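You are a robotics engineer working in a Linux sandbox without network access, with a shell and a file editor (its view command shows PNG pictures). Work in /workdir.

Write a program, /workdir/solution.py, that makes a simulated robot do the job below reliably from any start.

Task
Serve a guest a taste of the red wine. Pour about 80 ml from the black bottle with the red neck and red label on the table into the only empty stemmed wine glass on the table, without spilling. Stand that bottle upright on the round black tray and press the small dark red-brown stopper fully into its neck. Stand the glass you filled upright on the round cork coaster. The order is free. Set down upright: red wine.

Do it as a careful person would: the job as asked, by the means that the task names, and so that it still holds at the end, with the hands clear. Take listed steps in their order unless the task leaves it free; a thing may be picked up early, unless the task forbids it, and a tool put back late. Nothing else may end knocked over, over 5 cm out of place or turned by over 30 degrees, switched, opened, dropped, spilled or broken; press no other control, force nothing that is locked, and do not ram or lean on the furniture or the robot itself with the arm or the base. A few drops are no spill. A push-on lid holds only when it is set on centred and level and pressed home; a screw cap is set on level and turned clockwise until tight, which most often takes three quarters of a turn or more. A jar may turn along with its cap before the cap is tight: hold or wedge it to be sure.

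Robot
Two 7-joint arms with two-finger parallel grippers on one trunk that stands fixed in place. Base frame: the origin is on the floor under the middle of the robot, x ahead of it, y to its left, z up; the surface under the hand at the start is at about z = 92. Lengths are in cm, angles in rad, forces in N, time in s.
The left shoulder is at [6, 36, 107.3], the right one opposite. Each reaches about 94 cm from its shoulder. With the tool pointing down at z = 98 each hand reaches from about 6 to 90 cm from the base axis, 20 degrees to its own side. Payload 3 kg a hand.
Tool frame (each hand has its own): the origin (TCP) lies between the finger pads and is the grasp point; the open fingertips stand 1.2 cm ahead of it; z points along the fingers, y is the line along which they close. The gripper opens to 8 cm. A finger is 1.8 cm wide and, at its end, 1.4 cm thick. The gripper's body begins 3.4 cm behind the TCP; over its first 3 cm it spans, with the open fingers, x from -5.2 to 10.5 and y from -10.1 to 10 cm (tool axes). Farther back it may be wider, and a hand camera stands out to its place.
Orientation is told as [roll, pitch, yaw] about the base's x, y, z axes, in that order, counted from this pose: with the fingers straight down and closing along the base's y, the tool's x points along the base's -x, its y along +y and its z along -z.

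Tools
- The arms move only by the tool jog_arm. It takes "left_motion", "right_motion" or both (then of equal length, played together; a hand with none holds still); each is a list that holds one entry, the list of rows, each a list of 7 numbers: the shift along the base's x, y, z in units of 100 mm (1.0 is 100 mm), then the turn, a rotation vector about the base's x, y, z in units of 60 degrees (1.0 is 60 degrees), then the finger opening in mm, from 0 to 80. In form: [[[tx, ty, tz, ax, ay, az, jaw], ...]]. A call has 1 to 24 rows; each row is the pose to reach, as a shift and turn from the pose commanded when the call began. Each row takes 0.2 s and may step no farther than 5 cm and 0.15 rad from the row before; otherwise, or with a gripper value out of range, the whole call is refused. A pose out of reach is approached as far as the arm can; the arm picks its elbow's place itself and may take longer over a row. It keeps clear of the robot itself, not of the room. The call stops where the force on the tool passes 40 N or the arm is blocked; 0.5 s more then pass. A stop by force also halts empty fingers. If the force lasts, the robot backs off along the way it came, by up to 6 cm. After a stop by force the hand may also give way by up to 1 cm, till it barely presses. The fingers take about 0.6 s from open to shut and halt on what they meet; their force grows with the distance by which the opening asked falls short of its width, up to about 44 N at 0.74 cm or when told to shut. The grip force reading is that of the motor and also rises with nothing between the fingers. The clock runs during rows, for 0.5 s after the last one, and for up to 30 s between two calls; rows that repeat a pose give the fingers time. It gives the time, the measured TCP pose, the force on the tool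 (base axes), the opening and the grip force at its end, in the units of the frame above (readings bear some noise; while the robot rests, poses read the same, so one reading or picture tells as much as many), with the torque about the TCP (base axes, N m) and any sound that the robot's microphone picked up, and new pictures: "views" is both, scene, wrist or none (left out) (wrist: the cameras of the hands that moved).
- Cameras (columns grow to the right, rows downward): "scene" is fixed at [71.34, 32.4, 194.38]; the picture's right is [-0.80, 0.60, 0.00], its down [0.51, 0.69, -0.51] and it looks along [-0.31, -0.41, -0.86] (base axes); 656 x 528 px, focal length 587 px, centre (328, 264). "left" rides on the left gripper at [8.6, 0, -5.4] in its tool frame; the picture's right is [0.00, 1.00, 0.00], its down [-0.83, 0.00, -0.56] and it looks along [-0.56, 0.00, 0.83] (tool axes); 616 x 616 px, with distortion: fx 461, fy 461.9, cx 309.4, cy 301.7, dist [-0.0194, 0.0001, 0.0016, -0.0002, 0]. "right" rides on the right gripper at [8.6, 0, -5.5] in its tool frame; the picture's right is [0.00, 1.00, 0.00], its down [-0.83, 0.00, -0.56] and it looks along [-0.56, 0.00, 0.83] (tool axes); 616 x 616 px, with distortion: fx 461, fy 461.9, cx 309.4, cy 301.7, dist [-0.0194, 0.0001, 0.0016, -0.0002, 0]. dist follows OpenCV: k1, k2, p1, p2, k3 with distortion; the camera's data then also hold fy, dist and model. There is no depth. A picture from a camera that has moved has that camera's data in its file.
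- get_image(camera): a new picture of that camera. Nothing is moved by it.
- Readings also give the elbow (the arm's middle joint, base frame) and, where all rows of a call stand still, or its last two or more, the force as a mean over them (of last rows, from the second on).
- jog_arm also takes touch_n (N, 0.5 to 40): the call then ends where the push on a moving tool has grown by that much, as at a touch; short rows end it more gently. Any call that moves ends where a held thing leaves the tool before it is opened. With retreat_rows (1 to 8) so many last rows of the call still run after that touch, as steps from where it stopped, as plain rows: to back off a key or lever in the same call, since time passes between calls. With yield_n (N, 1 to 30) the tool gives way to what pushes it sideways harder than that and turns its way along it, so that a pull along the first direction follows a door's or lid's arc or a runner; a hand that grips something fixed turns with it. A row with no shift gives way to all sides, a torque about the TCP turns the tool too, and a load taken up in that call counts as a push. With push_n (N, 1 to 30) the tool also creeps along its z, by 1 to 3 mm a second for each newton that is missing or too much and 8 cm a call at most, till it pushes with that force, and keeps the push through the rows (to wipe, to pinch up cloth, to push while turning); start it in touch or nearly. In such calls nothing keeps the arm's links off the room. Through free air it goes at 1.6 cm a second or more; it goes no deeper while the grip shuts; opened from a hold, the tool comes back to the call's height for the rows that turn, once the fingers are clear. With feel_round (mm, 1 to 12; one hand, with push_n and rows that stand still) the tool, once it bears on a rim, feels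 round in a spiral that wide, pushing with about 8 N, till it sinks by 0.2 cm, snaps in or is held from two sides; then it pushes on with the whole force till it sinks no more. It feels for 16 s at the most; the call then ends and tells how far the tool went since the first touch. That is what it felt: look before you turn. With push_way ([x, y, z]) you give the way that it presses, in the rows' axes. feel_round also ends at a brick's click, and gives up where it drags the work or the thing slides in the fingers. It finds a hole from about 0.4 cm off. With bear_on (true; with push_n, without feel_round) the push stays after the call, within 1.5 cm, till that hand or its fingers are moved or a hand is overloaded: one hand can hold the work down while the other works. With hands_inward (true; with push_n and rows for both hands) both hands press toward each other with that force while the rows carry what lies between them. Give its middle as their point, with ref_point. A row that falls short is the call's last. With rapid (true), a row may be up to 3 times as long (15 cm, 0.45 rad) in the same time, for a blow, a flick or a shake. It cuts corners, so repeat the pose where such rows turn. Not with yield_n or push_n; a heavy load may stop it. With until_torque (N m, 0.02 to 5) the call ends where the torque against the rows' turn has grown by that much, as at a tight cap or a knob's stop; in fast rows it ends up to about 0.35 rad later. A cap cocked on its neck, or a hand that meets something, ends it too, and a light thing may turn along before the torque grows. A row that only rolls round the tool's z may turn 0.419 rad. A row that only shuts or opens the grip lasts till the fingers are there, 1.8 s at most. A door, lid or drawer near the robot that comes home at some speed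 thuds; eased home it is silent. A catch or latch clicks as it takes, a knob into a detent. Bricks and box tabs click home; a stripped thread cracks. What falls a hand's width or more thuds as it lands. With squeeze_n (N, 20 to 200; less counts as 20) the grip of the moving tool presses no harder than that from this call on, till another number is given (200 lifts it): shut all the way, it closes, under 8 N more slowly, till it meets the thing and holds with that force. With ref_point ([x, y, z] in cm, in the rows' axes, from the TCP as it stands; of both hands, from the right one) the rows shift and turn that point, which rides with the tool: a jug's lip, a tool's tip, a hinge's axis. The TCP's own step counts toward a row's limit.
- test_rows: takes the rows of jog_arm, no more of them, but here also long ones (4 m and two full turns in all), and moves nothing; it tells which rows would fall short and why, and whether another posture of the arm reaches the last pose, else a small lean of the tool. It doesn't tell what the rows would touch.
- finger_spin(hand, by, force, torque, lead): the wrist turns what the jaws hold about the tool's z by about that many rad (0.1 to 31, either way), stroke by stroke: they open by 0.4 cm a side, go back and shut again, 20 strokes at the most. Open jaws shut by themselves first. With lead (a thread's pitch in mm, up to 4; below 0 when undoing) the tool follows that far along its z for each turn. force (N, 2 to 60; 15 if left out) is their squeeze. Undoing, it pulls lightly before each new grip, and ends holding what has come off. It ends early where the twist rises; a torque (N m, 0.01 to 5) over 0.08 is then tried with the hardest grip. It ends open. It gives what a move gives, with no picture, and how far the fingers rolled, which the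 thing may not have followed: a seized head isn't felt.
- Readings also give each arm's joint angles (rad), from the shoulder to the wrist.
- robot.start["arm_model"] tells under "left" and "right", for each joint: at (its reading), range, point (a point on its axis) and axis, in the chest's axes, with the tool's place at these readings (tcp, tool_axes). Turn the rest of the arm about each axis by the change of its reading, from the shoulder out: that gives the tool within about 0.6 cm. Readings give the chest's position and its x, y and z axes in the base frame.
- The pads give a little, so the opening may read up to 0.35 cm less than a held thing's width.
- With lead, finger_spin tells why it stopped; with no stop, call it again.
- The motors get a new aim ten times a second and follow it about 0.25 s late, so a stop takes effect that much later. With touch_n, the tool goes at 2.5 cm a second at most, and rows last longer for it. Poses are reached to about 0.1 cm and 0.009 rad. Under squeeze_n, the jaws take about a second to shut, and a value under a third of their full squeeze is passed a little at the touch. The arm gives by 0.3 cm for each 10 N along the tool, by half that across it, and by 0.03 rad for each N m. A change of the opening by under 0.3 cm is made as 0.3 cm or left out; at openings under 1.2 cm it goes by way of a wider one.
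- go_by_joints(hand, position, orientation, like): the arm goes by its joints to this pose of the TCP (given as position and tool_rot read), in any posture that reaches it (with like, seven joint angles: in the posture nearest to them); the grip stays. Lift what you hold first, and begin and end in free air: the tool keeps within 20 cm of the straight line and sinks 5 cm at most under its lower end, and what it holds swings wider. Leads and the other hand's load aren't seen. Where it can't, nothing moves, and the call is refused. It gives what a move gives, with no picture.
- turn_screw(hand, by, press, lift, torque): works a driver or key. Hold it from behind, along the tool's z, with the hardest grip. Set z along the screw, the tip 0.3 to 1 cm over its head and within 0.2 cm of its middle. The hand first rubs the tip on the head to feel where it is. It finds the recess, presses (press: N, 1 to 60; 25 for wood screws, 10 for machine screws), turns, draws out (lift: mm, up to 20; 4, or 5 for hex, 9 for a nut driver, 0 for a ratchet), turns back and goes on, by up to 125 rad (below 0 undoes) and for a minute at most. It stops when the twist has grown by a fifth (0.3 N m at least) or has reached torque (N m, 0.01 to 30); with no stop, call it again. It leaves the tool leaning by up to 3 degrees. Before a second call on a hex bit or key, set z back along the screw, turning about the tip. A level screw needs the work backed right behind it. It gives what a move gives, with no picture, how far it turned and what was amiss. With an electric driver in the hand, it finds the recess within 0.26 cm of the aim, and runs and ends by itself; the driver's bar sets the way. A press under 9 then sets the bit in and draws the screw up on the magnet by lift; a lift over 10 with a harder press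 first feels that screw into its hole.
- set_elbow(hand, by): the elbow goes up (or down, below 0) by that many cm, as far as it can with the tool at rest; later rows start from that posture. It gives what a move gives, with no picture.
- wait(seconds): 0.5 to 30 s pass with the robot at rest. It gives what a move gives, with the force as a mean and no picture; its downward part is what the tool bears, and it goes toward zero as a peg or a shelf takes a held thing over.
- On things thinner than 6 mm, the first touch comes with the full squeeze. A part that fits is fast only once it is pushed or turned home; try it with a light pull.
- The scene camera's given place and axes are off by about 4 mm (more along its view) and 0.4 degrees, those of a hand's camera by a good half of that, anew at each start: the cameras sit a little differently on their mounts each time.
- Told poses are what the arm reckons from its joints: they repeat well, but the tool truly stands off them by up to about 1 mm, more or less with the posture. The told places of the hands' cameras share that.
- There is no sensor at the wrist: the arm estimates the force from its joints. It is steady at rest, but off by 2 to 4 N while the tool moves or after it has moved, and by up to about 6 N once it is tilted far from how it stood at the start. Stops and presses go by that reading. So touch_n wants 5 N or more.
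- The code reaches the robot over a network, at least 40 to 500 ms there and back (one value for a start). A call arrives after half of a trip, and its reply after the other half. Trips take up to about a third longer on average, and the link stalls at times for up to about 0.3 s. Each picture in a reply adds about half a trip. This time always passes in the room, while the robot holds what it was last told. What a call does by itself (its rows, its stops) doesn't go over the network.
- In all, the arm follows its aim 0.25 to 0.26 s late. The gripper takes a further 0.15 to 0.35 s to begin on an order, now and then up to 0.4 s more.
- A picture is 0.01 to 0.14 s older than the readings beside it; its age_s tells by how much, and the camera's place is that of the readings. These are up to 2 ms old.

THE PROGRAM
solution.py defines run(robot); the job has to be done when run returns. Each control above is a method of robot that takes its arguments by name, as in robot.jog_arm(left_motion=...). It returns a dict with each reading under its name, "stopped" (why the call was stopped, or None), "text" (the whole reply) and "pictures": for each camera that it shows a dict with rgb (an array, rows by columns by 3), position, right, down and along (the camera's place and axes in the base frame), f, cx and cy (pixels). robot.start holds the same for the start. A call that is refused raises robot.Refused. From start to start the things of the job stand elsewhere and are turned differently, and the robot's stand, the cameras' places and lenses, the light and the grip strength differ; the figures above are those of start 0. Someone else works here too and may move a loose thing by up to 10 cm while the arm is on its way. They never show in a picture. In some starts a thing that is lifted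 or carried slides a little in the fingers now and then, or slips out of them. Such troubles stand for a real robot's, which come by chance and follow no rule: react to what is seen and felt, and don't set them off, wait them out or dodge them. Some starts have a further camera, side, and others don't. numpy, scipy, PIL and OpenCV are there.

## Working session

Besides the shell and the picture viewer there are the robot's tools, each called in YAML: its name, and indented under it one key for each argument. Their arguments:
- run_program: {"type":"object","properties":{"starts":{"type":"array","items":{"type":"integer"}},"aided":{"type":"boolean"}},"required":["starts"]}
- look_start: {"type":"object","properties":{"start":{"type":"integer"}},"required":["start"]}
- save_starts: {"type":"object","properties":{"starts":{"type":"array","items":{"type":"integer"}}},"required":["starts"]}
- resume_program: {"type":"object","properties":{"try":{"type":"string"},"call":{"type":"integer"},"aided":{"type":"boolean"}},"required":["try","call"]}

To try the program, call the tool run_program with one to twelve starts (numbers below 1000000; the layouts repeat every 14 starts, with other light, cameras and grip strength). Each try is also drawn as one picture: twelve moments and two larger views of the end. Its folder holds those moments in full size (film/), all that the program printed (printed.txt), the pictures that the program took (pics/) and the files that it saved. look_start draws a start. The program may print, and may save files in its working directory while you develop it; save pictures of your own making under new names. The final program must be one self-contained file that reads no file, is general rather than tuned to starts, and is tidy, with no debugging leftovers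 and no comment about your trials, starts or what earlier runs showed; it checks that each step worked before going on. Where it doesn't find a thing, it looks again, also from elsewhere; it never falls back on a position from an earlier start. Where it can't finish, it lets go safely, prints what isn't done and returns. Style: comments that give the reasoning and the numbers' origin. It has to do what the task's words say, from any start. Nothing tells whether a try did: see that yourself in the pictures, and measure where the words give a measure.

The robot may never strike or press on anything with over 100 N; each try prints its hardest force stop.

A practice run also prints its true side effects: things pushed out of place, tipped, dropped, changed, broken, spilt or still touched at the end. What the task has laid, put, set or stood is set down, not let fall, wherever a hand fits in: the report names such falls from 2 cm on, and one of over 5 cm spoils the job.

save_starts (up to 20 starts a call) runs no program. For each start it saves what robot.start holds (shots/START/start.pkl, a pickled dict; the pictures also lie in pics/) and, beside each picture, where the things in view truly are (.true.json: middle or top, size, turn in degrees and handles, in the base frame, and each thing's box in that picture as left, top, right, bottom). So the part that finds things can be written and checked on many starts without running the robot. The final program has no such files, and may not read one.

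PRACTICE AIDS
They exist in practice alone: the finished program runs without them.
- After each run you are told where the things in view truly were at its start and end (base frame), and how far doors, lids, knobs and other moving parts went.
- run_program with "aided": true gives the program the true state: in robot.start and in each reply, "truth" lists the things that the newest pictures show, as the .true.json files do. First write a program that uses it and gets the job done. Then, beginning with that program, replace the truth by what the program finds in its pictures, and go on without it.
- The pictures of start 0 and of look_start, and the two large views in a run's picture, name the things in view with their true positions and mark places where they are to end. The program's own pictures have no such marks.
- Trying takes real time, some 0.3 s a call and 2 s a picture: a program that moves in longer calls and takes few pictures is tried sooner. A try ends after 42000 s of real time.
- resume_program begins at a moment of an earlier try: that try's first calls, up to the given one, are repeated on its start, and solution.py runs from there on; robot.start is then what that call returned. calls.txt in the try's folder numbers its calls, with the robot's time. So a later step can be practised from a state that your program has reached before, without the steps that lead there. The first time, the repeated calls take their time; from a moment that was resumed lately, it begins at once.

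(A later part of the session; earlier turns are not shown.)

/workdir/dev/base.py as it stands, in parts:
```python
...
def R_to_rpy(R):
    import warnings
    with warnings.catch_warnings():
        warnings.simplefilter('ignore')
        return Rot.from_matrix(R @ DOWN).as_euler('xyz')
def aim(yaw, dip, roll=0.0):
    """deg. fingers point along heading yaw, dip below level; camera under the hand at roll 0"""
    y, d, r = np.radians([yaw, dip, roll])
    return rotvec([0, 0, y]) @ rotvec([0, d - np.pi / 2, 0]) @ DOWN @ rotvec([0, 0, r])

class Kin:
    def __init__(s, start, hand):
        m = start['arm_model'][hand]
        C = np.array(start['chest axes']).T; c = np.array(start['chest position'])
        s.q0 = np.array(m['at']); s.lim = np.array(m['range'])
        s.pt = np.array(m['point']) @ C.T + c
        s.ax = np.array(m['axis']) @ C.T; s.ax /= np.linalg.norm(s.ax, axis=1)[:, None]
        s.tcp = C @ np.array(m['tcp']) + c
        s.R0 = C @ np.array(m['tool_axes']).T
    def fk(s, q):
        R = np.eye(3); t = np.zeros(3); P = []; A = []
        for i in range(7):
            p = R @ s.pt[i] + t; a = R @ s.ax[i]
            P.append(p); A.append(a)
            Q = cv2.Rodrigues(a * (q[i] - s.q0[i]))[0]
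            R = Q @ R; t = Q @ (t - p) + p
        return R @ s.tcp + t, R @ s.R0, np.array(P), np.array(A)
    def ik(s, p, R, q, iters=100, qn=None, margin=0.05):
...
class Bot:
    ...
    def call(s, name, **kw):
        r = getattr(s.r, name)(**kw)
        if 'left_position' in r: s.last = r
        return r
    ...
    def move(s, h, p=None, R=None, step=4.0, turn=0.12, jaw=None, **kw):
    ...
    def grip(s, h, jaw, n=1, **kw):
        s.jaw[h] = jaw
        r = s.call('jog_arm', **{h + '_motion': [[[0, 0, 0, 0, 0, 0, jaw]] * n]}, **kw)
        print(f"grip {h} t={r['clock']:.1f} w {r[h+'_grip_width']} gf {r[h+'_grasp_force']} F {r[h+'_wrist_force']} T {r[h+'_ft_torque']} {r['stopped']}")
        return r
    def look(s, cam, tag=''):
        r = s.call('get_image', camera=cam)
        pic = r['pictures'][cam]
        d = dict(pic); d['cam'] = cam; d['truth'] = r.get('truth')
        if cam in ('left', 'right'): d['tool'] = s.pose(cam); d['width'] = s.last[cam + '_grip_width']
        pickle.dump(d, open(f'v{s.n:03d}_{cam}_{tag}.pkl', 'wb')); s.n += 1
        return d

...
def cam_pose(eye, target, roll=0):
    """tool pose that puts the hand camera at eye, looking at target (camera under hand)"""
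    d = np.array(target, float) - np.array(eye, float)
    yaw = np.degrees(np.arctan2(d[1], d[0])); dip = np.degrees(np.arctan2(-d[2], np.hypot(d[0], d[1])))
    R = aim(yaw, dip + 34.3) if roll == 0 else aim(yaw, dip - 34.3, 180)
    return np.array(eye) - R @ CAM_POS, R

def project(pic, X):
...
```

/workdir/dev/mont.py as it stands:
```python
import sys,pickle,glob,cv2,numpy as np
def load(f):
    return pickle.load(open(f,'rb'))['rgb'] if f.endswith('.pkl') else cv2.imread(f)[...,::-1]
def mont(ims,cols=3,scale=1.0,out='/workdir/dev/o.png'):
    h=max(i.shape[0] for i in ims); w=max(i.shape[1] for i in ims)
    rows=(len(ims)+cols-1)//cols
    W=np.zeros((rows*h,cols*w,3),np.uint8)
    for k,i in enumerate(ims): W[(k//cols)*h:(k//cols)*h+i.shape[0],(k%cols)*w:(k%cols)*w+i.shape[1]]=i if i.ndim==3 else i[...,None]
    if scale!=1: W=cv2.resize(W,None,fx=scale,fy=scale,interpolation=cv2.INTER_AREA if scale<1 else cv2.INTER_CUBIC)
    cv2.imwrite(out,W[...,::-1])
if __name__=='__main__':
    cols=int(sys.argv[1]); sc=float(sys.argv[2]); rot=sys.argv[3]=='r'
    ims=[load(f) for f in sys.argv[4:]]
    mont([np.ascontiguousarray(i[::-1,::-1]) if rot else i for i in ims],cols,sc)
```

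View /workdir/dev/o1.png

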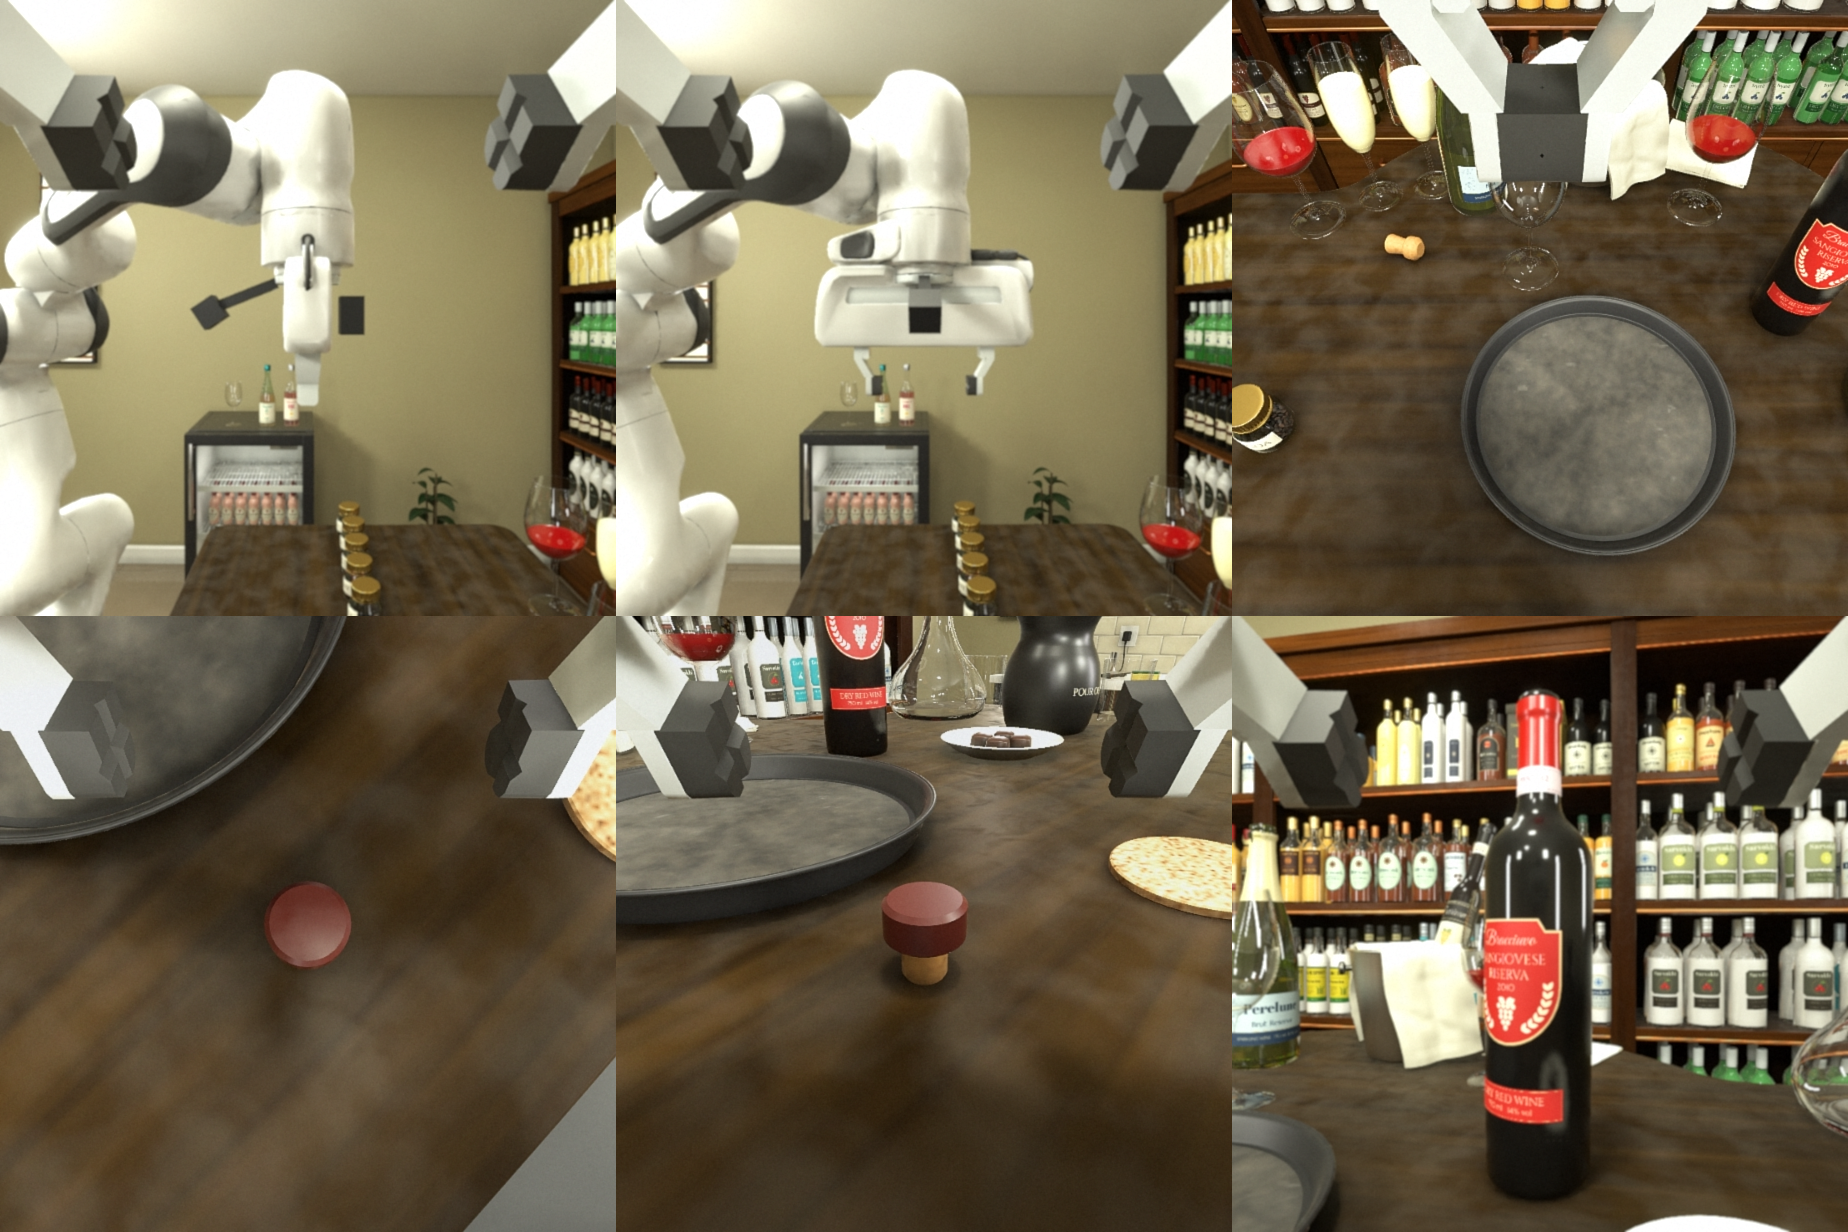

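View /workdir/dev/o.png

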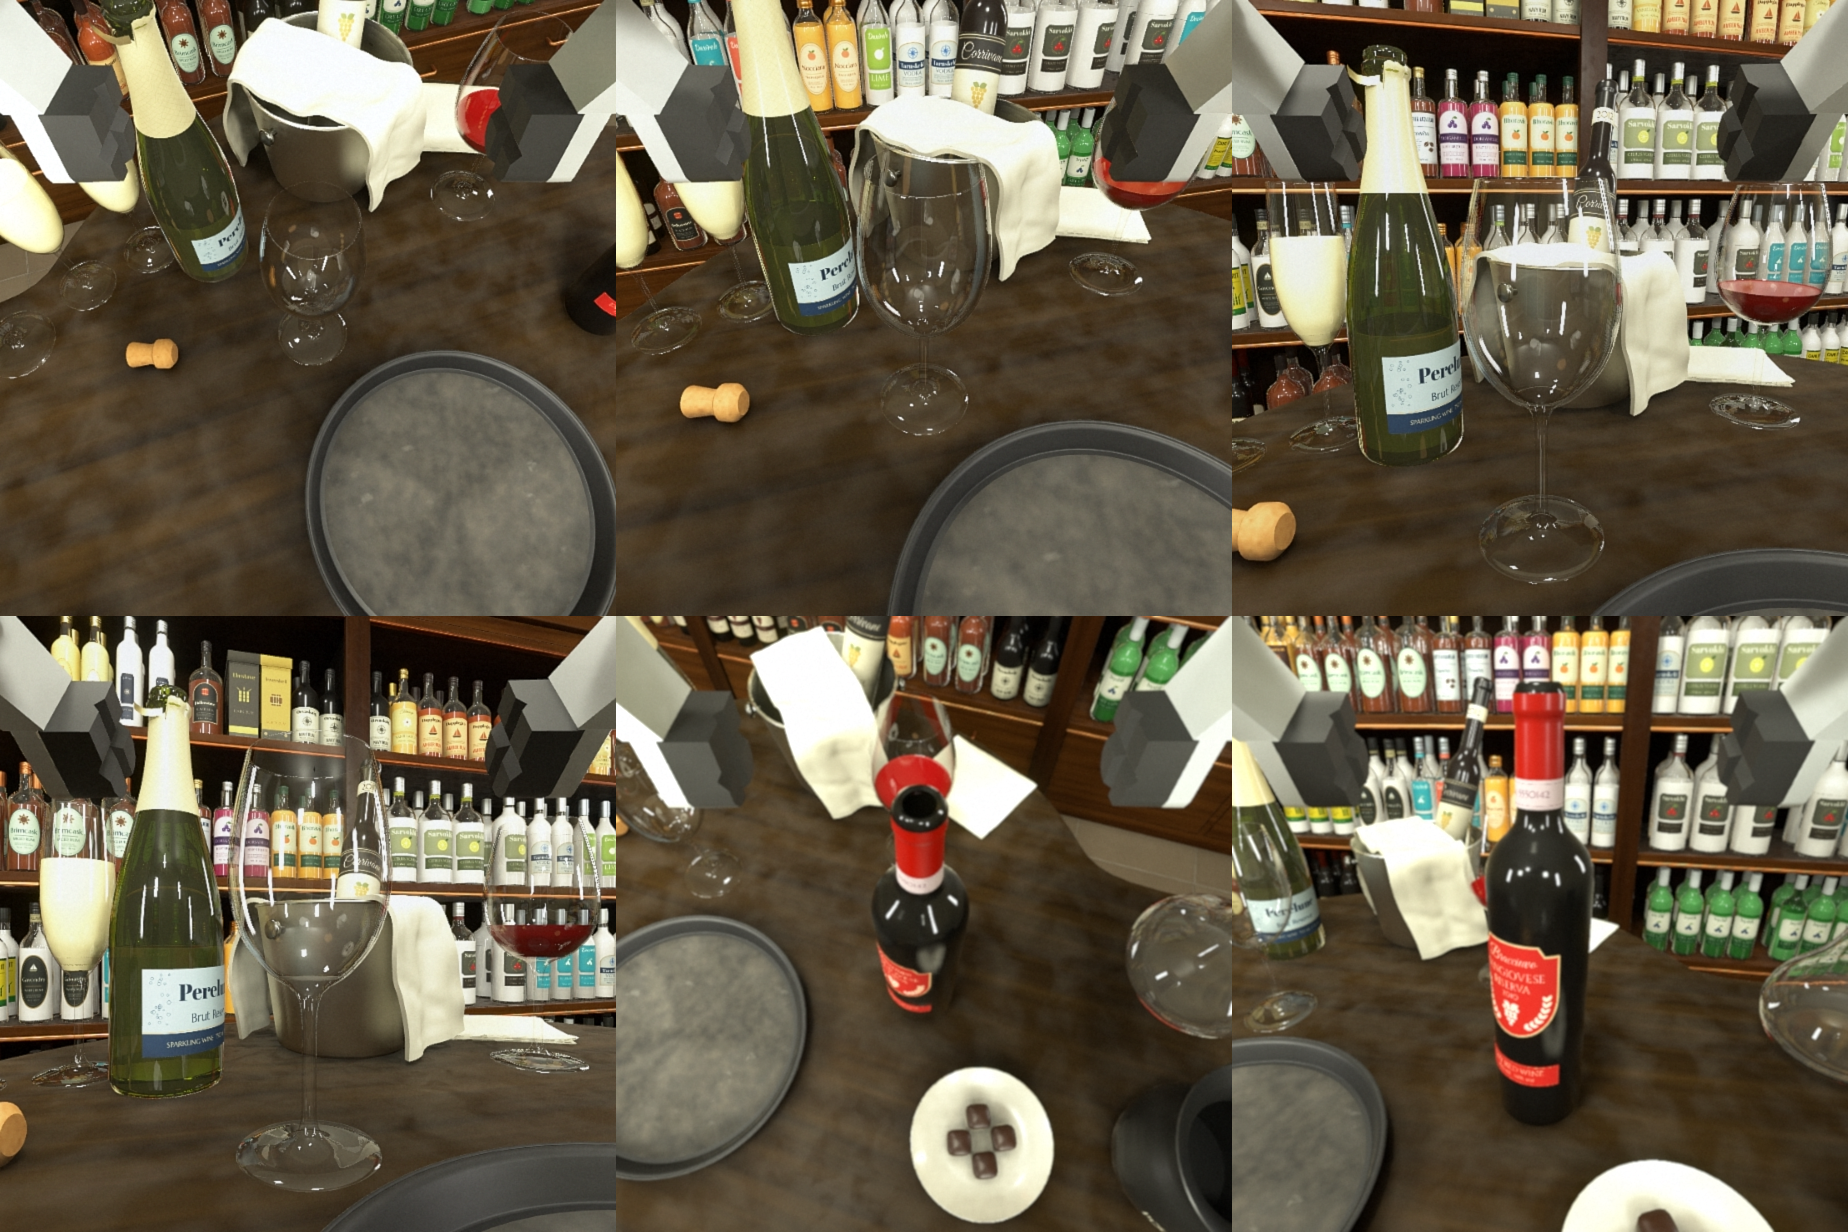

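```bash
cd /workdir/dev; cat > prof.py <<'E'
from base import *; from mont import mont; import glob
def rect(pic,c,z0,z1,w,s):
    c=np.array([*c,0.]); d=c-pic['position']; d[2]=0; d/=np.linalg.norm(d); r=np.array([d[1],-d[0],0])
    zs=np.arange(z1,z0,-1/s); us=np.arange(-w,w,1/s)
    P=c+us[None,:,None]*r+zs[:,None,None]*np.array([0,0,1.])
    uv=project(pic,P).astype(np.float32)
    im=cv2.remap(pic['rgb'],uv[...,0],uv[...,1],cv2.INTER_CUBIC)
    im=(255*(im/255)**0.7).astype(np.uint8)
    for z in range(int(z0)+1,int(z1)+1):
        v=int((z1-z)*s); cv2.line(im,(0,v),(14,v),(0,255,0),1); cv2.putText(im,str(z-92),(15,v+4),0,0.4,(0,255,0),1)
        for u in range(-int(w)+1,int(w)+1): cv2.circle(im,(int((u+w)*s),v),1,(0,255,255),-1)
    return im
if __name__=='__main__':
    L=lambda n: pickle.load(open(glob.glob(f'../runs/002_start6/v{n:03d}*')[0],'rb'))
    mont([rect(L(8),(74.1,15.4),90,115,6,44),rect(L(7),(74.1,15.4),90,115,6,44),rect(L(12),(66.5,-16.3),109,127,4.5,60)],3)
E
python3 prof.py
```

```text
(no output)
```

View /workdir/dev/o.png

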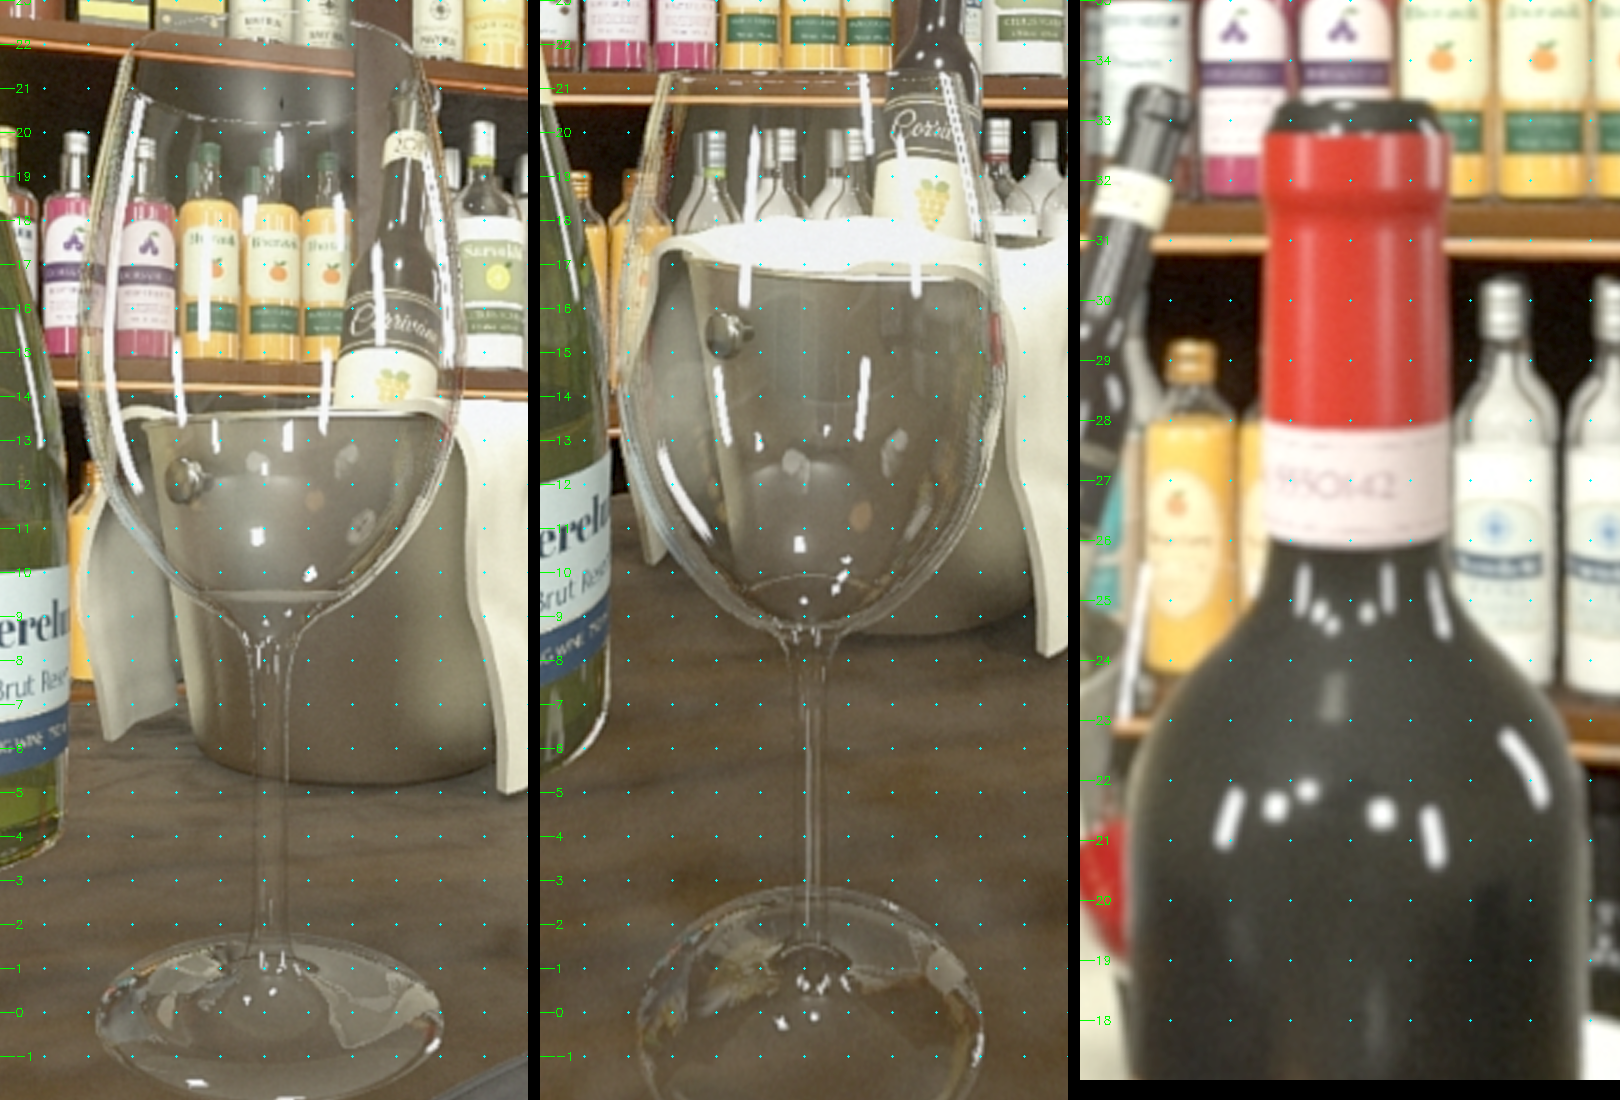

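```bash
cd /workdir/dev; cat > t1.py <<'E'
from base import *; from mont import mont; import glob
ims=[]
for f in ['../runs/002_start6/v000_right_gripper.pkl','../runs/002_start6/v009_left_stopper.pkl']:
    a=pickle.load(open(f,'rb'))['rgb']; a=(255*(a/255)**0.6).astype(np.uint8)
    ims+= [cv2.resize(a[410:616,0:170],None,fx=2.4,fy=2.4,interpolation=cv2.INTER_CUBIC),cv2.resize(a[410:616,446:616],None,fx=2.4,fy=2.4,interpolation=cv2.INTER_CUBIC)]
mont(ims,4)
s=pickle.load(open('../shots/0/start.pkl','rb'))
K=Kin(s,'right'); rng=np.random.default_rng(0)
for yaw in (0,20,40,60,80):
  for roll in (0,180):
    sols=[]
    for t in range(40):
        q=rng.uniform(K.lim[:,0],K.lim[:,1]); q[1]=rng.uniform(-1,1.2); q[0]=rng.uniform(-1.5,1.5); q[2]=rng.uniform(-1.5,1.5)
        q,ok=K.ik(np.array([53,4,107.3]),aim(yaw,0,roll),q,60,margin=0.15)
        if ok:
            _,_,P,A=K.fk(q)
            if P[4][2]>101.5 and P[3][2]>106: sols.append((q,P))
    print(yaw,roll,len(sols))
    sols.sort(key=lambda t:t[0][4])
    for q,P in sols[::max(1,len(sols)//4)]: print('   ',np.round(q,2),'elbow',np.round(P[3]),'wrist',np.round(P[4]))
E
python3 t1.py
```

```text
0 0 5
    [-0.91 -1.58  1.53  2.41 -0.2  -0.18  1.75] elbow [ -7.  -6. 107.] wrist [ 32.  -5. 109.]
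    [-0.91 -1.56  1.63  2.41  0.28 -0.18  1.32] elbow [ -7.  -6. 107.] wrist [ 32.  -5. 105.]
    [-1.03 -1.52  1.72  1.92  2.45 -0.25 -0.86] elbow [ -3.  -5. 108.] wrist [ 32.  11. 102.]
    [-1.03 -1.54  1.67  1.88  2.71 -0.25 -1.13] elbow [ -3.  -5. 108.] wrist [ 32.  12. 104.]
    [ 2.11  1.54 -1.47  1.88  2.71 -0.25 -1.13] elbow [ -3.  -5. 108.] wrist [ 32.  12. 104.]
0 180 7
    [-0.48  1.08  1.54  2.39 -2.71  1.82 -1.19] elbow [ 35. -42. 122.] wrist [ 32.  -4. 111.]
    [ 0.29  0.15  0.65  2.3  -2.12  1.23 -0.65] elbow [ 15. -28. 138.] wrist [ 32.  -1. 114.]
    [ 0.43  0.14  0.51  2.3  -2.11  1.21 -0.64] elbow [ 15. -28. 138.] wrist [ 32.  -1. 114.]
    [ 0.81  0.12  0.12  2.29 -2.09  1.17 -0.62] elbow [ 14. -27. 138.] wrist [ 32.  -1. 114.]
    [-0.89 -0.81  1.63  2.23 -1.78  0.51 -0.36] elbow [ -2. -13. 129.] wrist [ 32.   1. 116.]
    [-0.91 -1.27  1.48  2.21 -1.6   0.11 -0.27] elbow [ -6.  -7. 117.] wrist [ 32.   2. 116.]
    [-0.91 -1.3   1.47  2.2  -1.58  0.08 -0.27] elbow [ -6.  -7. 117.] wrist [ 32.   2. 116.]
20 0 0
20 180 12
    [ 2.44 -0.6  -1.6   2.42 -2.71  1.2  -0.82] elbow [ 25. -41. 133.] wrist [ 36.  -9. 113.]
    [ 0.34  0.05  0.47  2.37 -2.56  0.94 -0.39] elbow [ 13. -30. 139.] wrist [ 35.  -6. 115.]
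    [-1.91 -0.05  2.71  2.37 -2.55  0.92 -0.36] elbow [ 12. -29. 139.] wrist [ 35.  -6. 116.]
    [ 2.08  0.16 -1.28  2.35 -2.54  0.85 -0.26] elbow [  9. -26. 138.] wrist [ 34.  -5. 116.]
40 0 0
40 180 0
60 0 13
    [-0.73  0.2   1.36  2.35  2.55  0.82 -2.93] elbow [ 17. -35. 138.] wrist [ 41. -13. 116.]
    [-0.12  0.06  0.73  2.36  2.57  0.9  -2.81] elbow [ 14. -31. 139.] wrist [ 40. -12. 116.]
    [ 0.38  0.04  0.23  2.37  2.58  0.92 -2.78] elbow [ 14. -31. 139.] wrist [ 40. -12. 116.]
    [ 1.27  0.05 -0.67  2.37  2.58  0.94 -2.75] elbow [ 13. -30. 139.] wrist [ 40. -12. 115.]
    [-1.04 -0.45  1.62  2.41  2.68  1.13 -2.43] elbow [  6. -20. 136.] wrist [ 38. -11. 114.]
60 180 15
    [-0.75  0.23  1.38  2.34  2.55  0.81  0.18] elbow [ 18. -36. 138.] wrist [ 41. -13. 116.]
    [-0.12  0.06  0.73  2.36  2.57  0.9   0.34] elbow [ 14. -31. 139.] wrist [ 40. -12. 116.]
    [0.41 0.04 0.2  2.37 2.58 0.92 0.36] elbow [ 14. -31. 139.] wrist [ 40. -12. 116.]
    [ 0.82  0.04 -0.21  2.37  2.58  0.92  0.37] elbow [ 14. -30. 139.] wrist [ 40. -12. 116.]
    [-0.84  1.06  1.56  2.22  2.71  0.4  -0.69] elbow [ 31. -51. 123.] wrist [ 48. -17. 114.]
80 0 23
    [ 2.44 -1.55 -1.66  1.9  -2.71 -0.23  1.13] elbow [ 35. -50. 107.] wrist [ 57. -18. 104.]
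    [-0.56  0.25  1.09  2.28  2.01  0.98 -2.61] elbow [ 20. -36. 137.] wrist [ 45. -16. 115.]
    [ 0.32  0.12  0.17  2.3   2.09  1.13 -2.54] elbow [ 17. -31. 138.] wrist [ 44. -16. 115.]
    [ 1.69  0.33 -1.25  2.33  2.24  1.37 -2.4 ] elbow [ 12. -23. 136.] wrist [ 44. -15. 114.]
    [-1.24 -1.07  1.6   2.4   2.71  1.8  -1.96] elbow [  5.  -7. 122.] wrist [ 41. -15. 111.]
80 180 12
    [ 2.44 -1.55 -1.67  1.9  -2.71 -0.23 -2.02] elbow [ 35. -50. 107.] wrist [ 57. -18. 104.]
    [-0.68  0.33  1.23  2.27  1.98  0.91  0.5 ] elbow [ 21. -38. 136.] wrist [ 45. -16. 115.]
    [-0.28  0.17  0.79  2.29  2.05  1.06  0.57] elbow [ 18. -33. 138.] wrist [ 45. -16. 115.]
    [ 0.77  0.12 -0.28  2.3   2.11  1.17  0.62] elbow [ 16. -30. 138.] wrist [ 44. -16. 114.]
```

View /workdir/dev/o.png

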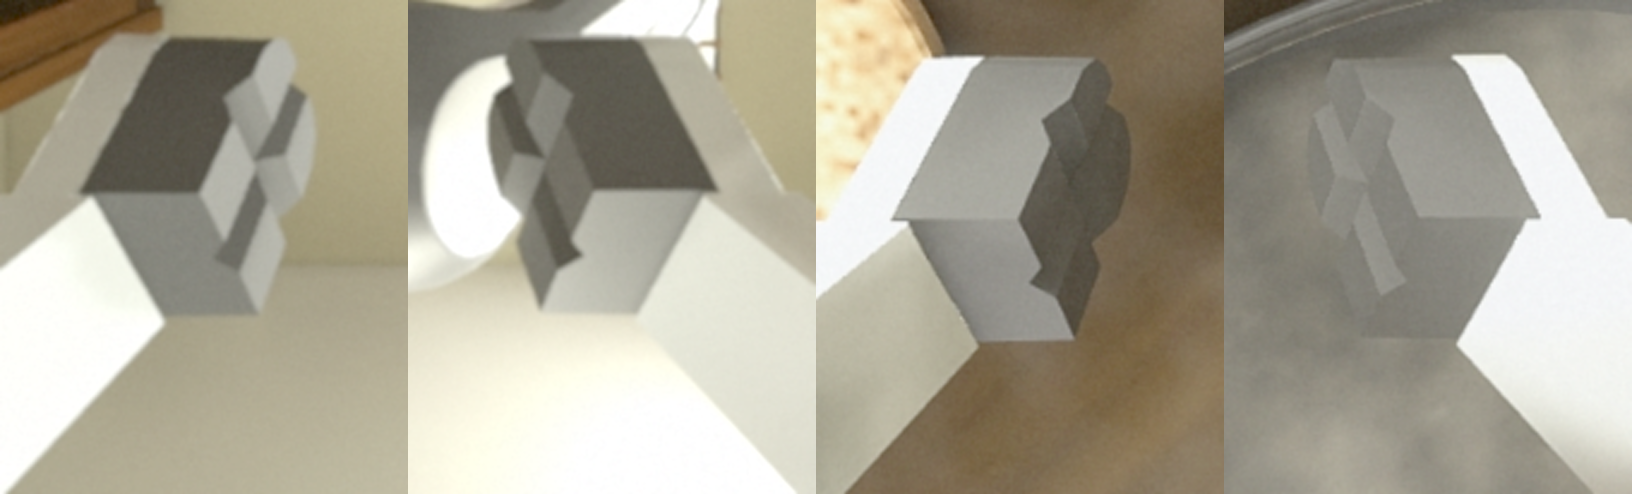

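```bash
cd /workdir/dev && cat > ex2.py <<'E'
def things(r): return {t['name']: np.array(t['centre']) for t in r['truth']}
def show(b):
    r = b.call('get_image', camera='scene')
    print('TRUTH', [(t['name'], t['centre'], t['tilt']) for t in r['truth'] if t['name'] in ('red wine bottle', 'white wine glass', 'red wine stopper')])
def run(robot):
    b = Bot(robot); T = things(robot.start)
    G, B, Y = T['white wine glass'][:2], T['red wine bottle'][:2], T['round tray'][:2]
    KR = Kin(robot.start, 'right')
    # glass
    R = aim(-17, 60)
    b.move('left', [*(G - [4, -1]), 124], R); b.look('left', 'pre')
    b.move('left', [*G, 117], R); b.look('left', 'pre2')
    b.move('left', [*G, 112.5], R, step=1, touch_n=5); b.look('left', 'at')
    b.grip('left', 0, squeeze_n=25); b.grip('left', 0, 3)
    b.move('left', [*G, 116.5], R, step=1); show(b); b.look('left', 'held')
    r = b.call('wait', seconds=10); print(r['left_mean force'], r['left_grip_width'], r['left_grasp_force']); show(b)
    GS = Y + [2, 7.5]
    b.move('left', [*GS, 116.5], R, step=2); show(b)
    b.move('left', [*GS, 112.0], R, step=0.4, touch_n=5); show(b)
    b.grip('left', 80)
    b.move('left', [*GS, 120], R, step=2); show(b)
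    b.move('left', *cam_pose([GS[0] - 18, GS[1] + 16, 114], [*GS, 107])); b.look('left', 'watch')
    # bottle
    yaw = np.degrees(np.arctan2(B[1] + 36, B[0] - 6)) - 40
    R = aim(yaw, 15, 180); p = np.array([*B, 121.5])
    pre = p - 10 * R[:, 2] + [0, 0, 12]
    q, ok = KR.ik(pre, R, [0.4, 0.1, 0.4, 2.0, -2.1, 1.2, -0.6]); print(q, ok)
    r = b.call('go_by_joints', hand='right', position=pre.tolist(), orientation=R_to_rpy(R).tolist(), like=q.tolist()); print(r['text'])
    b.move('right', p - 10 * R[:, 2], R); b.look('right', 'pre')
    b.move('right', p, R, step=2, touch_n=6); b.look('right', 'at')
    b.grip('right', 0); b.grip('right', 0, 3)
    b.move('right', p + [0, 0, 4], R, step=1); show(b)
    r = b.call('wait', seconds=5); print(r['right_mean force'], r['right_ft_torque'], r['right_grip_width'], r['right_grasp_force']); show(b)
    BS = Y + [-2, -5.5]
    R = aim(0, 15, 180)
    b.move('right', [*BS, 125.5], R, step=2, turn=0.06); show(b)
    b.move('right', [*BS, 121], R, step=0.4, touch_n=10); show(b)
    b.grip('right', 80)
    R = aim(0, 0, 180)
    b.move('right', [BS[0] - 7, BS[1], 121], R); show(b)
    b.move('right', [BS[0] - 7, BS[1], 105], R); b.look('right', 'body')
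    b.move('right', [BS[0] - 0.5, BS[1], 105], R, step=0.7, touch_n=5); b.look('right', 'body2'); show(b)
    b.grip('right', 0); b.grip('right', 0, 3); show(b)
    b.move('right', [BS[0] - 0.5, BS[1], 108], R, step=1); show(b)
    r = b.call('wait', seconds=5); print(r['right_mean force'], r['right_ft_torque'], r['right_grip_width'], r['right_grasp_force']); show(b)
    b.look('left', 'watch')
E
cat base.py ex2.py > ../solution.py
```

```text
(no output)
```

run_program:
  starts: [6]
  aided: true

```text
start 6: the program ran to its end; ended at 83 s after 53 calls; force stops 0; side effects: red bottle is still touched; picture: runs/003_start6/film.png
truly, at the start (base frame, cm): red wine bottle middle [66.5, -16.3, 108.6], turned -115.0 degrees; white wine glass middle [74.1, 15.4, 102.6], turned 90.0 degrees; round tray middle [53.2, 8.0, 93.2], turned -90.0 degrees; coaster middle [25.7, -5.0, 92.3], turned -57.0 degrees
truly, at the end (base frame, cm): red wine bottle middle [51.2, 2.5, 112.0], turned -92.0 degrees; white wine glass middle [55.2, 15.4, 103.0], turned 90.0 degrees; round tray middle [53.2, 8.0, 93.2], turned -90.0 degrees; coaster middle [25.7, -5.0, 92.3], turned -57.0 degrees; red wine stopper middle [32.0, 12.0, 93.7], turned -90.0 degrees; jar lid middle [51.2, 43.3, 98.1], turned -96.0 degrees; aroma jar middle [51.2, 43.3, 95.2], turned -96.0 degrees; dark chocolate middle [52.1, -24.9, 93.3], turned 109.0 degrees; jar lid middle [51.0, 51.1, 98.1], turned -87.0 degrees; dark chocolate middle [55.1, -26.1, 93.3], turned 23.0 degrees; small dish middle [53.0, -27.0, 93.0], turned -90.0 degrees; dark chocolate middle [50.9, -27.9, 93.3], turned -157.0 degrees; aroma jar middle [51.0, 51.1, 95.2], turned -87.0 degrees; dark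 chocolate middle [53.9, -29.1, 93.3], turned -66.0 degrees; red wine glass middle [86.0, -9.2, 102.8], turned -90.0 degrees; jar lid middle [51.4, 58.9, 98.1], turned -94.0 degrees
 bottle', [66.6, -16.2, 112.5], 1), ('white wine glass', [55.2, 15.4, 103.0], 0), ('red wine stopper', [32.0, 12.0, 93.7], 0)]
[-0.43, -0.34, -8.13] [0.06, 0.21, -0.34] 2.98 44.6
TRUTH [('red wine bottle', [66.6, -16.2, 112.5], 1), ('white wine glass', [55.2, 15.4, 103.0], 0), ('red wine stopper', [32.0, 12.0, 93.7], 0)]
move right t=59.0 to [ 51.2   2.5 125.5] err [-0.06 -0.06  0.04] 0.1deg q [ 0.4  -0.25  0.41  2.18 -1.49  0.72 -1.3 ] F [-0.1 -0.1 -7.8] w 2.98
TRUTH [('red wine bottle', [51.2, 2.5, 112.6], 0), ('white wine glass', [55.2, 15.4, 103.0], 0)]
STOP right stopped in row 12 (right hand): the force on the tool changed by as much as was asked; the commanded pose now lies on the row's line, as far along as the tool got
move right t=62.4 to [ 51.2   2.5 121. ] err [0.06 0.04 0.95] 0.2deg q [ 0.39 -0.22  0.43  2.22 -1.57  0.74 -1.19] F [-0.1  0.  -6.3] w 2.98
TRUTH [('red wine bottle', [51.3, 2.5, 109.1], 0), ('white wine glass', [55.2, 15.4, 103.0], 0)]
grip right t=64.3 w 8.0 gf 0.0 F [-1.2, -0.3, 1.8] T [0.04, 0.23, -0.15] None
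move right t=65.6 to [ 44.2   2.5 121. ] err [-0.04  0.02  0.09] 0.5deg q [ 0.43 -0.34  0.56  2.41 -1.78  0.97 -0.9 ] F [-1.   0.   1.3] w 8.0
TRUTH [('red wine bottle', [51.3, 2.6, 109.0], 0), ('white wine glass', [55.2, 15.4, 103.0], 0)]
move right t=67.5 to [ 44.2   2.5 105. ] err [-0.09 -0.04 -0.1 ] 0.3deg q [ 0.43  0.03  0.67  2.5  -1.97  1.31 -0.57] F [-1.3 -0.2  3.3] w 8.0
move right t=71.2 to [ 50.7   2.5 105. ] err [0.08 0.04 0.02] 0.3deg q [ 0.37  0.13  0.6   2.38 -2.11  1.26 -0.59] F [-1.2  0.4  3.1] w 8.0
TRUTH [('red wine bottle', [51.3, 2.6, 109.0], 0), ('white wine glass', [55.2, 15.4, 103.0], 0), ('red wine stopper', [32.0, 12.0, 93.7], 0)]
grip right t=73.2 w 7.46 gf 44.0 F [-0.1, 1.1, 2.2] T [0.09, 0.38, -0.29] None
grip right t=74.5 w 7.46 gf 44.4 F [-1.1, 0.6, 2.2] T [-0.07, 0.41, -0.31] None
TRUTH [('red wine bottle', [51.2, 2.5, 109.0], 0), ('white wine glass', [55.2, 15.4, 103.0], 0), ('red wine stopper', [32.0, 12.0, 93.7], 0)]
move right t=76.0 to [ 50.7   2.5 108. ] err [ 0.04 -0.04 -0.02] 0.3deg q [ 0.36  0.04  0.59  2.38 -2.08  1.19 -0.63] F [-1.4 -0.5 -6.9] w 7.46
TRUTH [('red wine bottle', [51.2, 2.5, 112.0], 0), ('white wine glass', [55.2, 15.4, 103.0], 0), ('red wine stopper', [32.0, 12.0, 93.7], 0)]
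[-1.49, -0.44, -7.02] [0.09, 0.33, -0.19] 7.46 43.6
TRUTH [('red wine bottle', [51.2, 2.5, 112.0], 0), ('white wine glass', [55.2, 15.4, 103.0], 0), ('red wine stopper', [32.0, 12.0, 93.7], 0)]
```

```bash
cd /workdir/dev; R=../runs/003_start6; sed -e "s/('red wine stopper.*//; s/red wine //; s/white wine //" $R/printed.txt | head -56 | grep -v '^left_\|^chest' | cut -c1-200; tail -5 $R/calls.txt; python3 mont.py 4 0.75 n $R/v00[1-3]* $R/v005* $R/v007* $R/v008* $R/v009* $R/v004*
```

```text
move left t=2.8 to [ 70.1  16.4 124. ] err [ 0.03  0.05 -0.02] 0.1deg q [ 0.25  0.05  0.04  1.76 -0.    0.81  0.  ] F [ 2.1  2.  -1. ] w 8.0
move left t=4.4 to [ 74.1  15.4 117. ] err [-0.08 -0.04  0.04] 0.1deg q [ 0.25  0.2   0.04  1.74 -0.01  0.68  0.01] F [ 1.3  2.  -0.1] w 8.0
move left t=7.2 to [ 74.1  15.4 112.5] err [-0.01 -0.01 -0.02] 0.1deg q [ 0.25  0.23  0.04  1.82 -0.02  0.57  0.01] F [2.3 1.2 0.5] w 8.0
grip left t=8.7 w 7.38 gf 25.8 F [2.3, 1.4, 0.5] T [-0.29, 0.16, 0.06] None
grip left t=10.0 w 7.38 gf 26.2 F [2.2, 1.4, 0.5] T [-0.29, 0.16, 0.06] None
move left t=11.6 to [ 74.1  15.4 116.5] err [ 0.03  0.01 -0.06] 0.0deg q [ 0.25  0.2   0.05  1.75 -0.01  0.67  0.  ] F [ 2.3  1.4 -0.7] w 7.38
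TRUTH [('bottle', [66.5, -16.3, 108.6], 0), ('glass', [74.1, 15.4, 106.5], 0)]
[3.11, 0.98, -0.49] 7.38 26.1
TRUTH [('bottle', [66.5, -16.3, 108.6], 0), ('glass', [74.2, 15.4, 106.6], 0)]
move left t=26.0 to [ 55.2  15.5 116.5] err [-0.03  0.02 -0.01] 0.0deg q [ 0.29 -0.34  0.1   2.37 -0.03  0.58  0.13] F [ 2.4  3.  -1.6] w 7.38
TRUTH [('bottle', [66.5, -16.3, 108.6], 0), ('glass', [55.2, 15.5, 106.6], 0), 
STOP left stopped in row 11 (left hand): the force on the tool changed by as much as was asked; the commanded pose now lies on the row's line, as far along as the tool got
move left t=29.2 to [ 55.2  15.5 112. ] err [ 0.02 -0.04  0.94] 0.0deg q [ 0.29 -0.3   0.11  2.43 -0.04  0.49  0.14] F [ 0.6  2.6 -0.4] w 7.38
TRUTH [('bottle', [66.5, -16.3, 108.6], 0), ('glass', [55.2, 15.4, 103.0], 0), 
grip left t=30.7 w 8.0 gf 0.1 F [0.7, 2.4, -0.3] T [-0.47, -0.04, -0.17] None
move left t=32.2 to [ 55.2  15.5 120. ] err [-0.01 -0.02 -0.01] 0.0deg q [ 0.29 -0.36  0.1   2.3  -0.02  0.68  0.12] F [ 2.2  1.6 -0.6] w 8.0
TRUTH [('bottle', [66.5, -16.3, 108.6], 0), ('glass', [55.2, 15.4, 103.0], 0), 
move left t=34.8 to [ 44.8  24.8 115.3] err [-0.01 -0.05 -0.02] 0.3deg q [ 0.51 -0.83 -0.29  2.8   0.16  0.54 -0.6 ] F [2.8 2.3 0.5] w 8.0
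[ 0.31576085 -0.32792658  0.26939928  2.05415437 -1.28015739  0.92182626
 -1.55940166] True
clock: 38.4
right_position: [57.55, -12.68, 136.08]
right_tool_rot: [0.002, 1.31, 2.763]
right_wrist_force: [-0.4, -0.3, 1.6]
right_ft_torque: [0.05, -0.04, -0.23]
right_grip_width: 8.0
right_grasp_force: 0.0
right_joint angles: [0.328, -0.326, 0.258, 2.056, -1.286, 0.922, -1.557]
right_elbow: [2.91, -34.79, 139.81]
move right t=39.7 to [ 57.5 -12.7 124.1] err [-0.03  0.02 -0.01] 0.4deg q [ 0.3  -0.28  0.3   2.25 -1.48  0.89 -1.24] F [-1.8 -0.9  3.1] w 8.0
move right t=44.7 to [ 66.5 -16.3 121.5] err [ 0.01 -0.1   0.04] 0.4deg q [ 0.22 -0.07  0.23  2.09 -1.62  0.79 -1.2 ] F [-0.8 -0.5  3. ] w 8.0
grip right t=46.6 w 2.98 gf 44.1 F [-0.7, -0.1, 5.0] T [-0.03, 0.08, -0.07] None
grip right t=47.9 w 2.98 gf 43.8 F [-0.8, -0.1, 5.2] T [-0.03, 0.08, -0.07] None
move right t=49.4 to [ 66.5 -16.3 125.5] err [ 0.09  0.03 -0.05] 0.4deg q [ 0.22 -0.1   0.22  2.05 -1.55  0.78 -1.29] F [ 0.4  0.2 -8.1] w 2.98
TRUTH [('bottle', [66.6, -16.2, 112.5], 1), ('glass', [55.2, 15.4, 103.0], 0), 
[-0.43, -0.34, -8.13] [0.06, 0.21, -0.34] 2.98 44.6
TRUTH [('bottle', [66.6, -16.2, 112.5], 1), ('glass', [55.2, 15.4, 103.0], 0), 
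move right t=59.0 to [ 51.2   2.5 125.5] err [-0.06 -0.06  0.04] 0.1deg q [ 0.4  -0.25  0.41  2.18 -1.49  0.72 -1.3 ] F [-0.1 -0.1 -7.8] w 2.98
TRUTH [('bottle', [51.2, 2.5, 112.6], 0), ('glass', [55.2, 15.4, 103.0], 0)]
STOP right stopped in row 12 (right hand): the force on the tool changed by as much as was asked; the commanded pose now lies on the row's line, as far along as the tool got
move right t=62.4 to [ 51.2   2.5 121. ] err [0.06 0.04 0.95] 0.2deg q [ 0.39 -0.22  0.43  2.22 -1.57  0.74 -1.19] F [-0.1  0.  -6.3] w 2.98
TRUTH [('bottle', [51.3, 2.5, 109.1], 0), ('glass', [55.2, 15.4, 103.0], 0)]
grip right t=64.3 w 8.0 gf 0.0 F [-1.2, -0.3, 1.8] T [0.04, 0.23, -0.15] None
move right t=65.6 to [ 44.2   2.5 121. ] err [-0.04  0.02  0.09] 0.5deg q [ 0.43 -0.34  0.56  2.41 -1.78  0.97 -0.9 ] F [-1.   0.   1.3] w 8.0
TRUTH [('bottle', [51.3, 2.6, 109.0], 0), ('glass', [55.2, 15.4, 103.0], 0)]
move right t=67.5 to [ 44.2   2.5 105. ] err [-0.09 -0.04 -0.1 ] 0.3deg q [ 0.43  0.03  0.67  2.5  -1.97  1.31 -0.57] F [-1.3 -0.2  3.3] w 8.0
49 76.0 s jog_arm
50 76.2 s get_image
51 82.0 s wait
52 82.2 s get_image
53 82.4 s get_image
```

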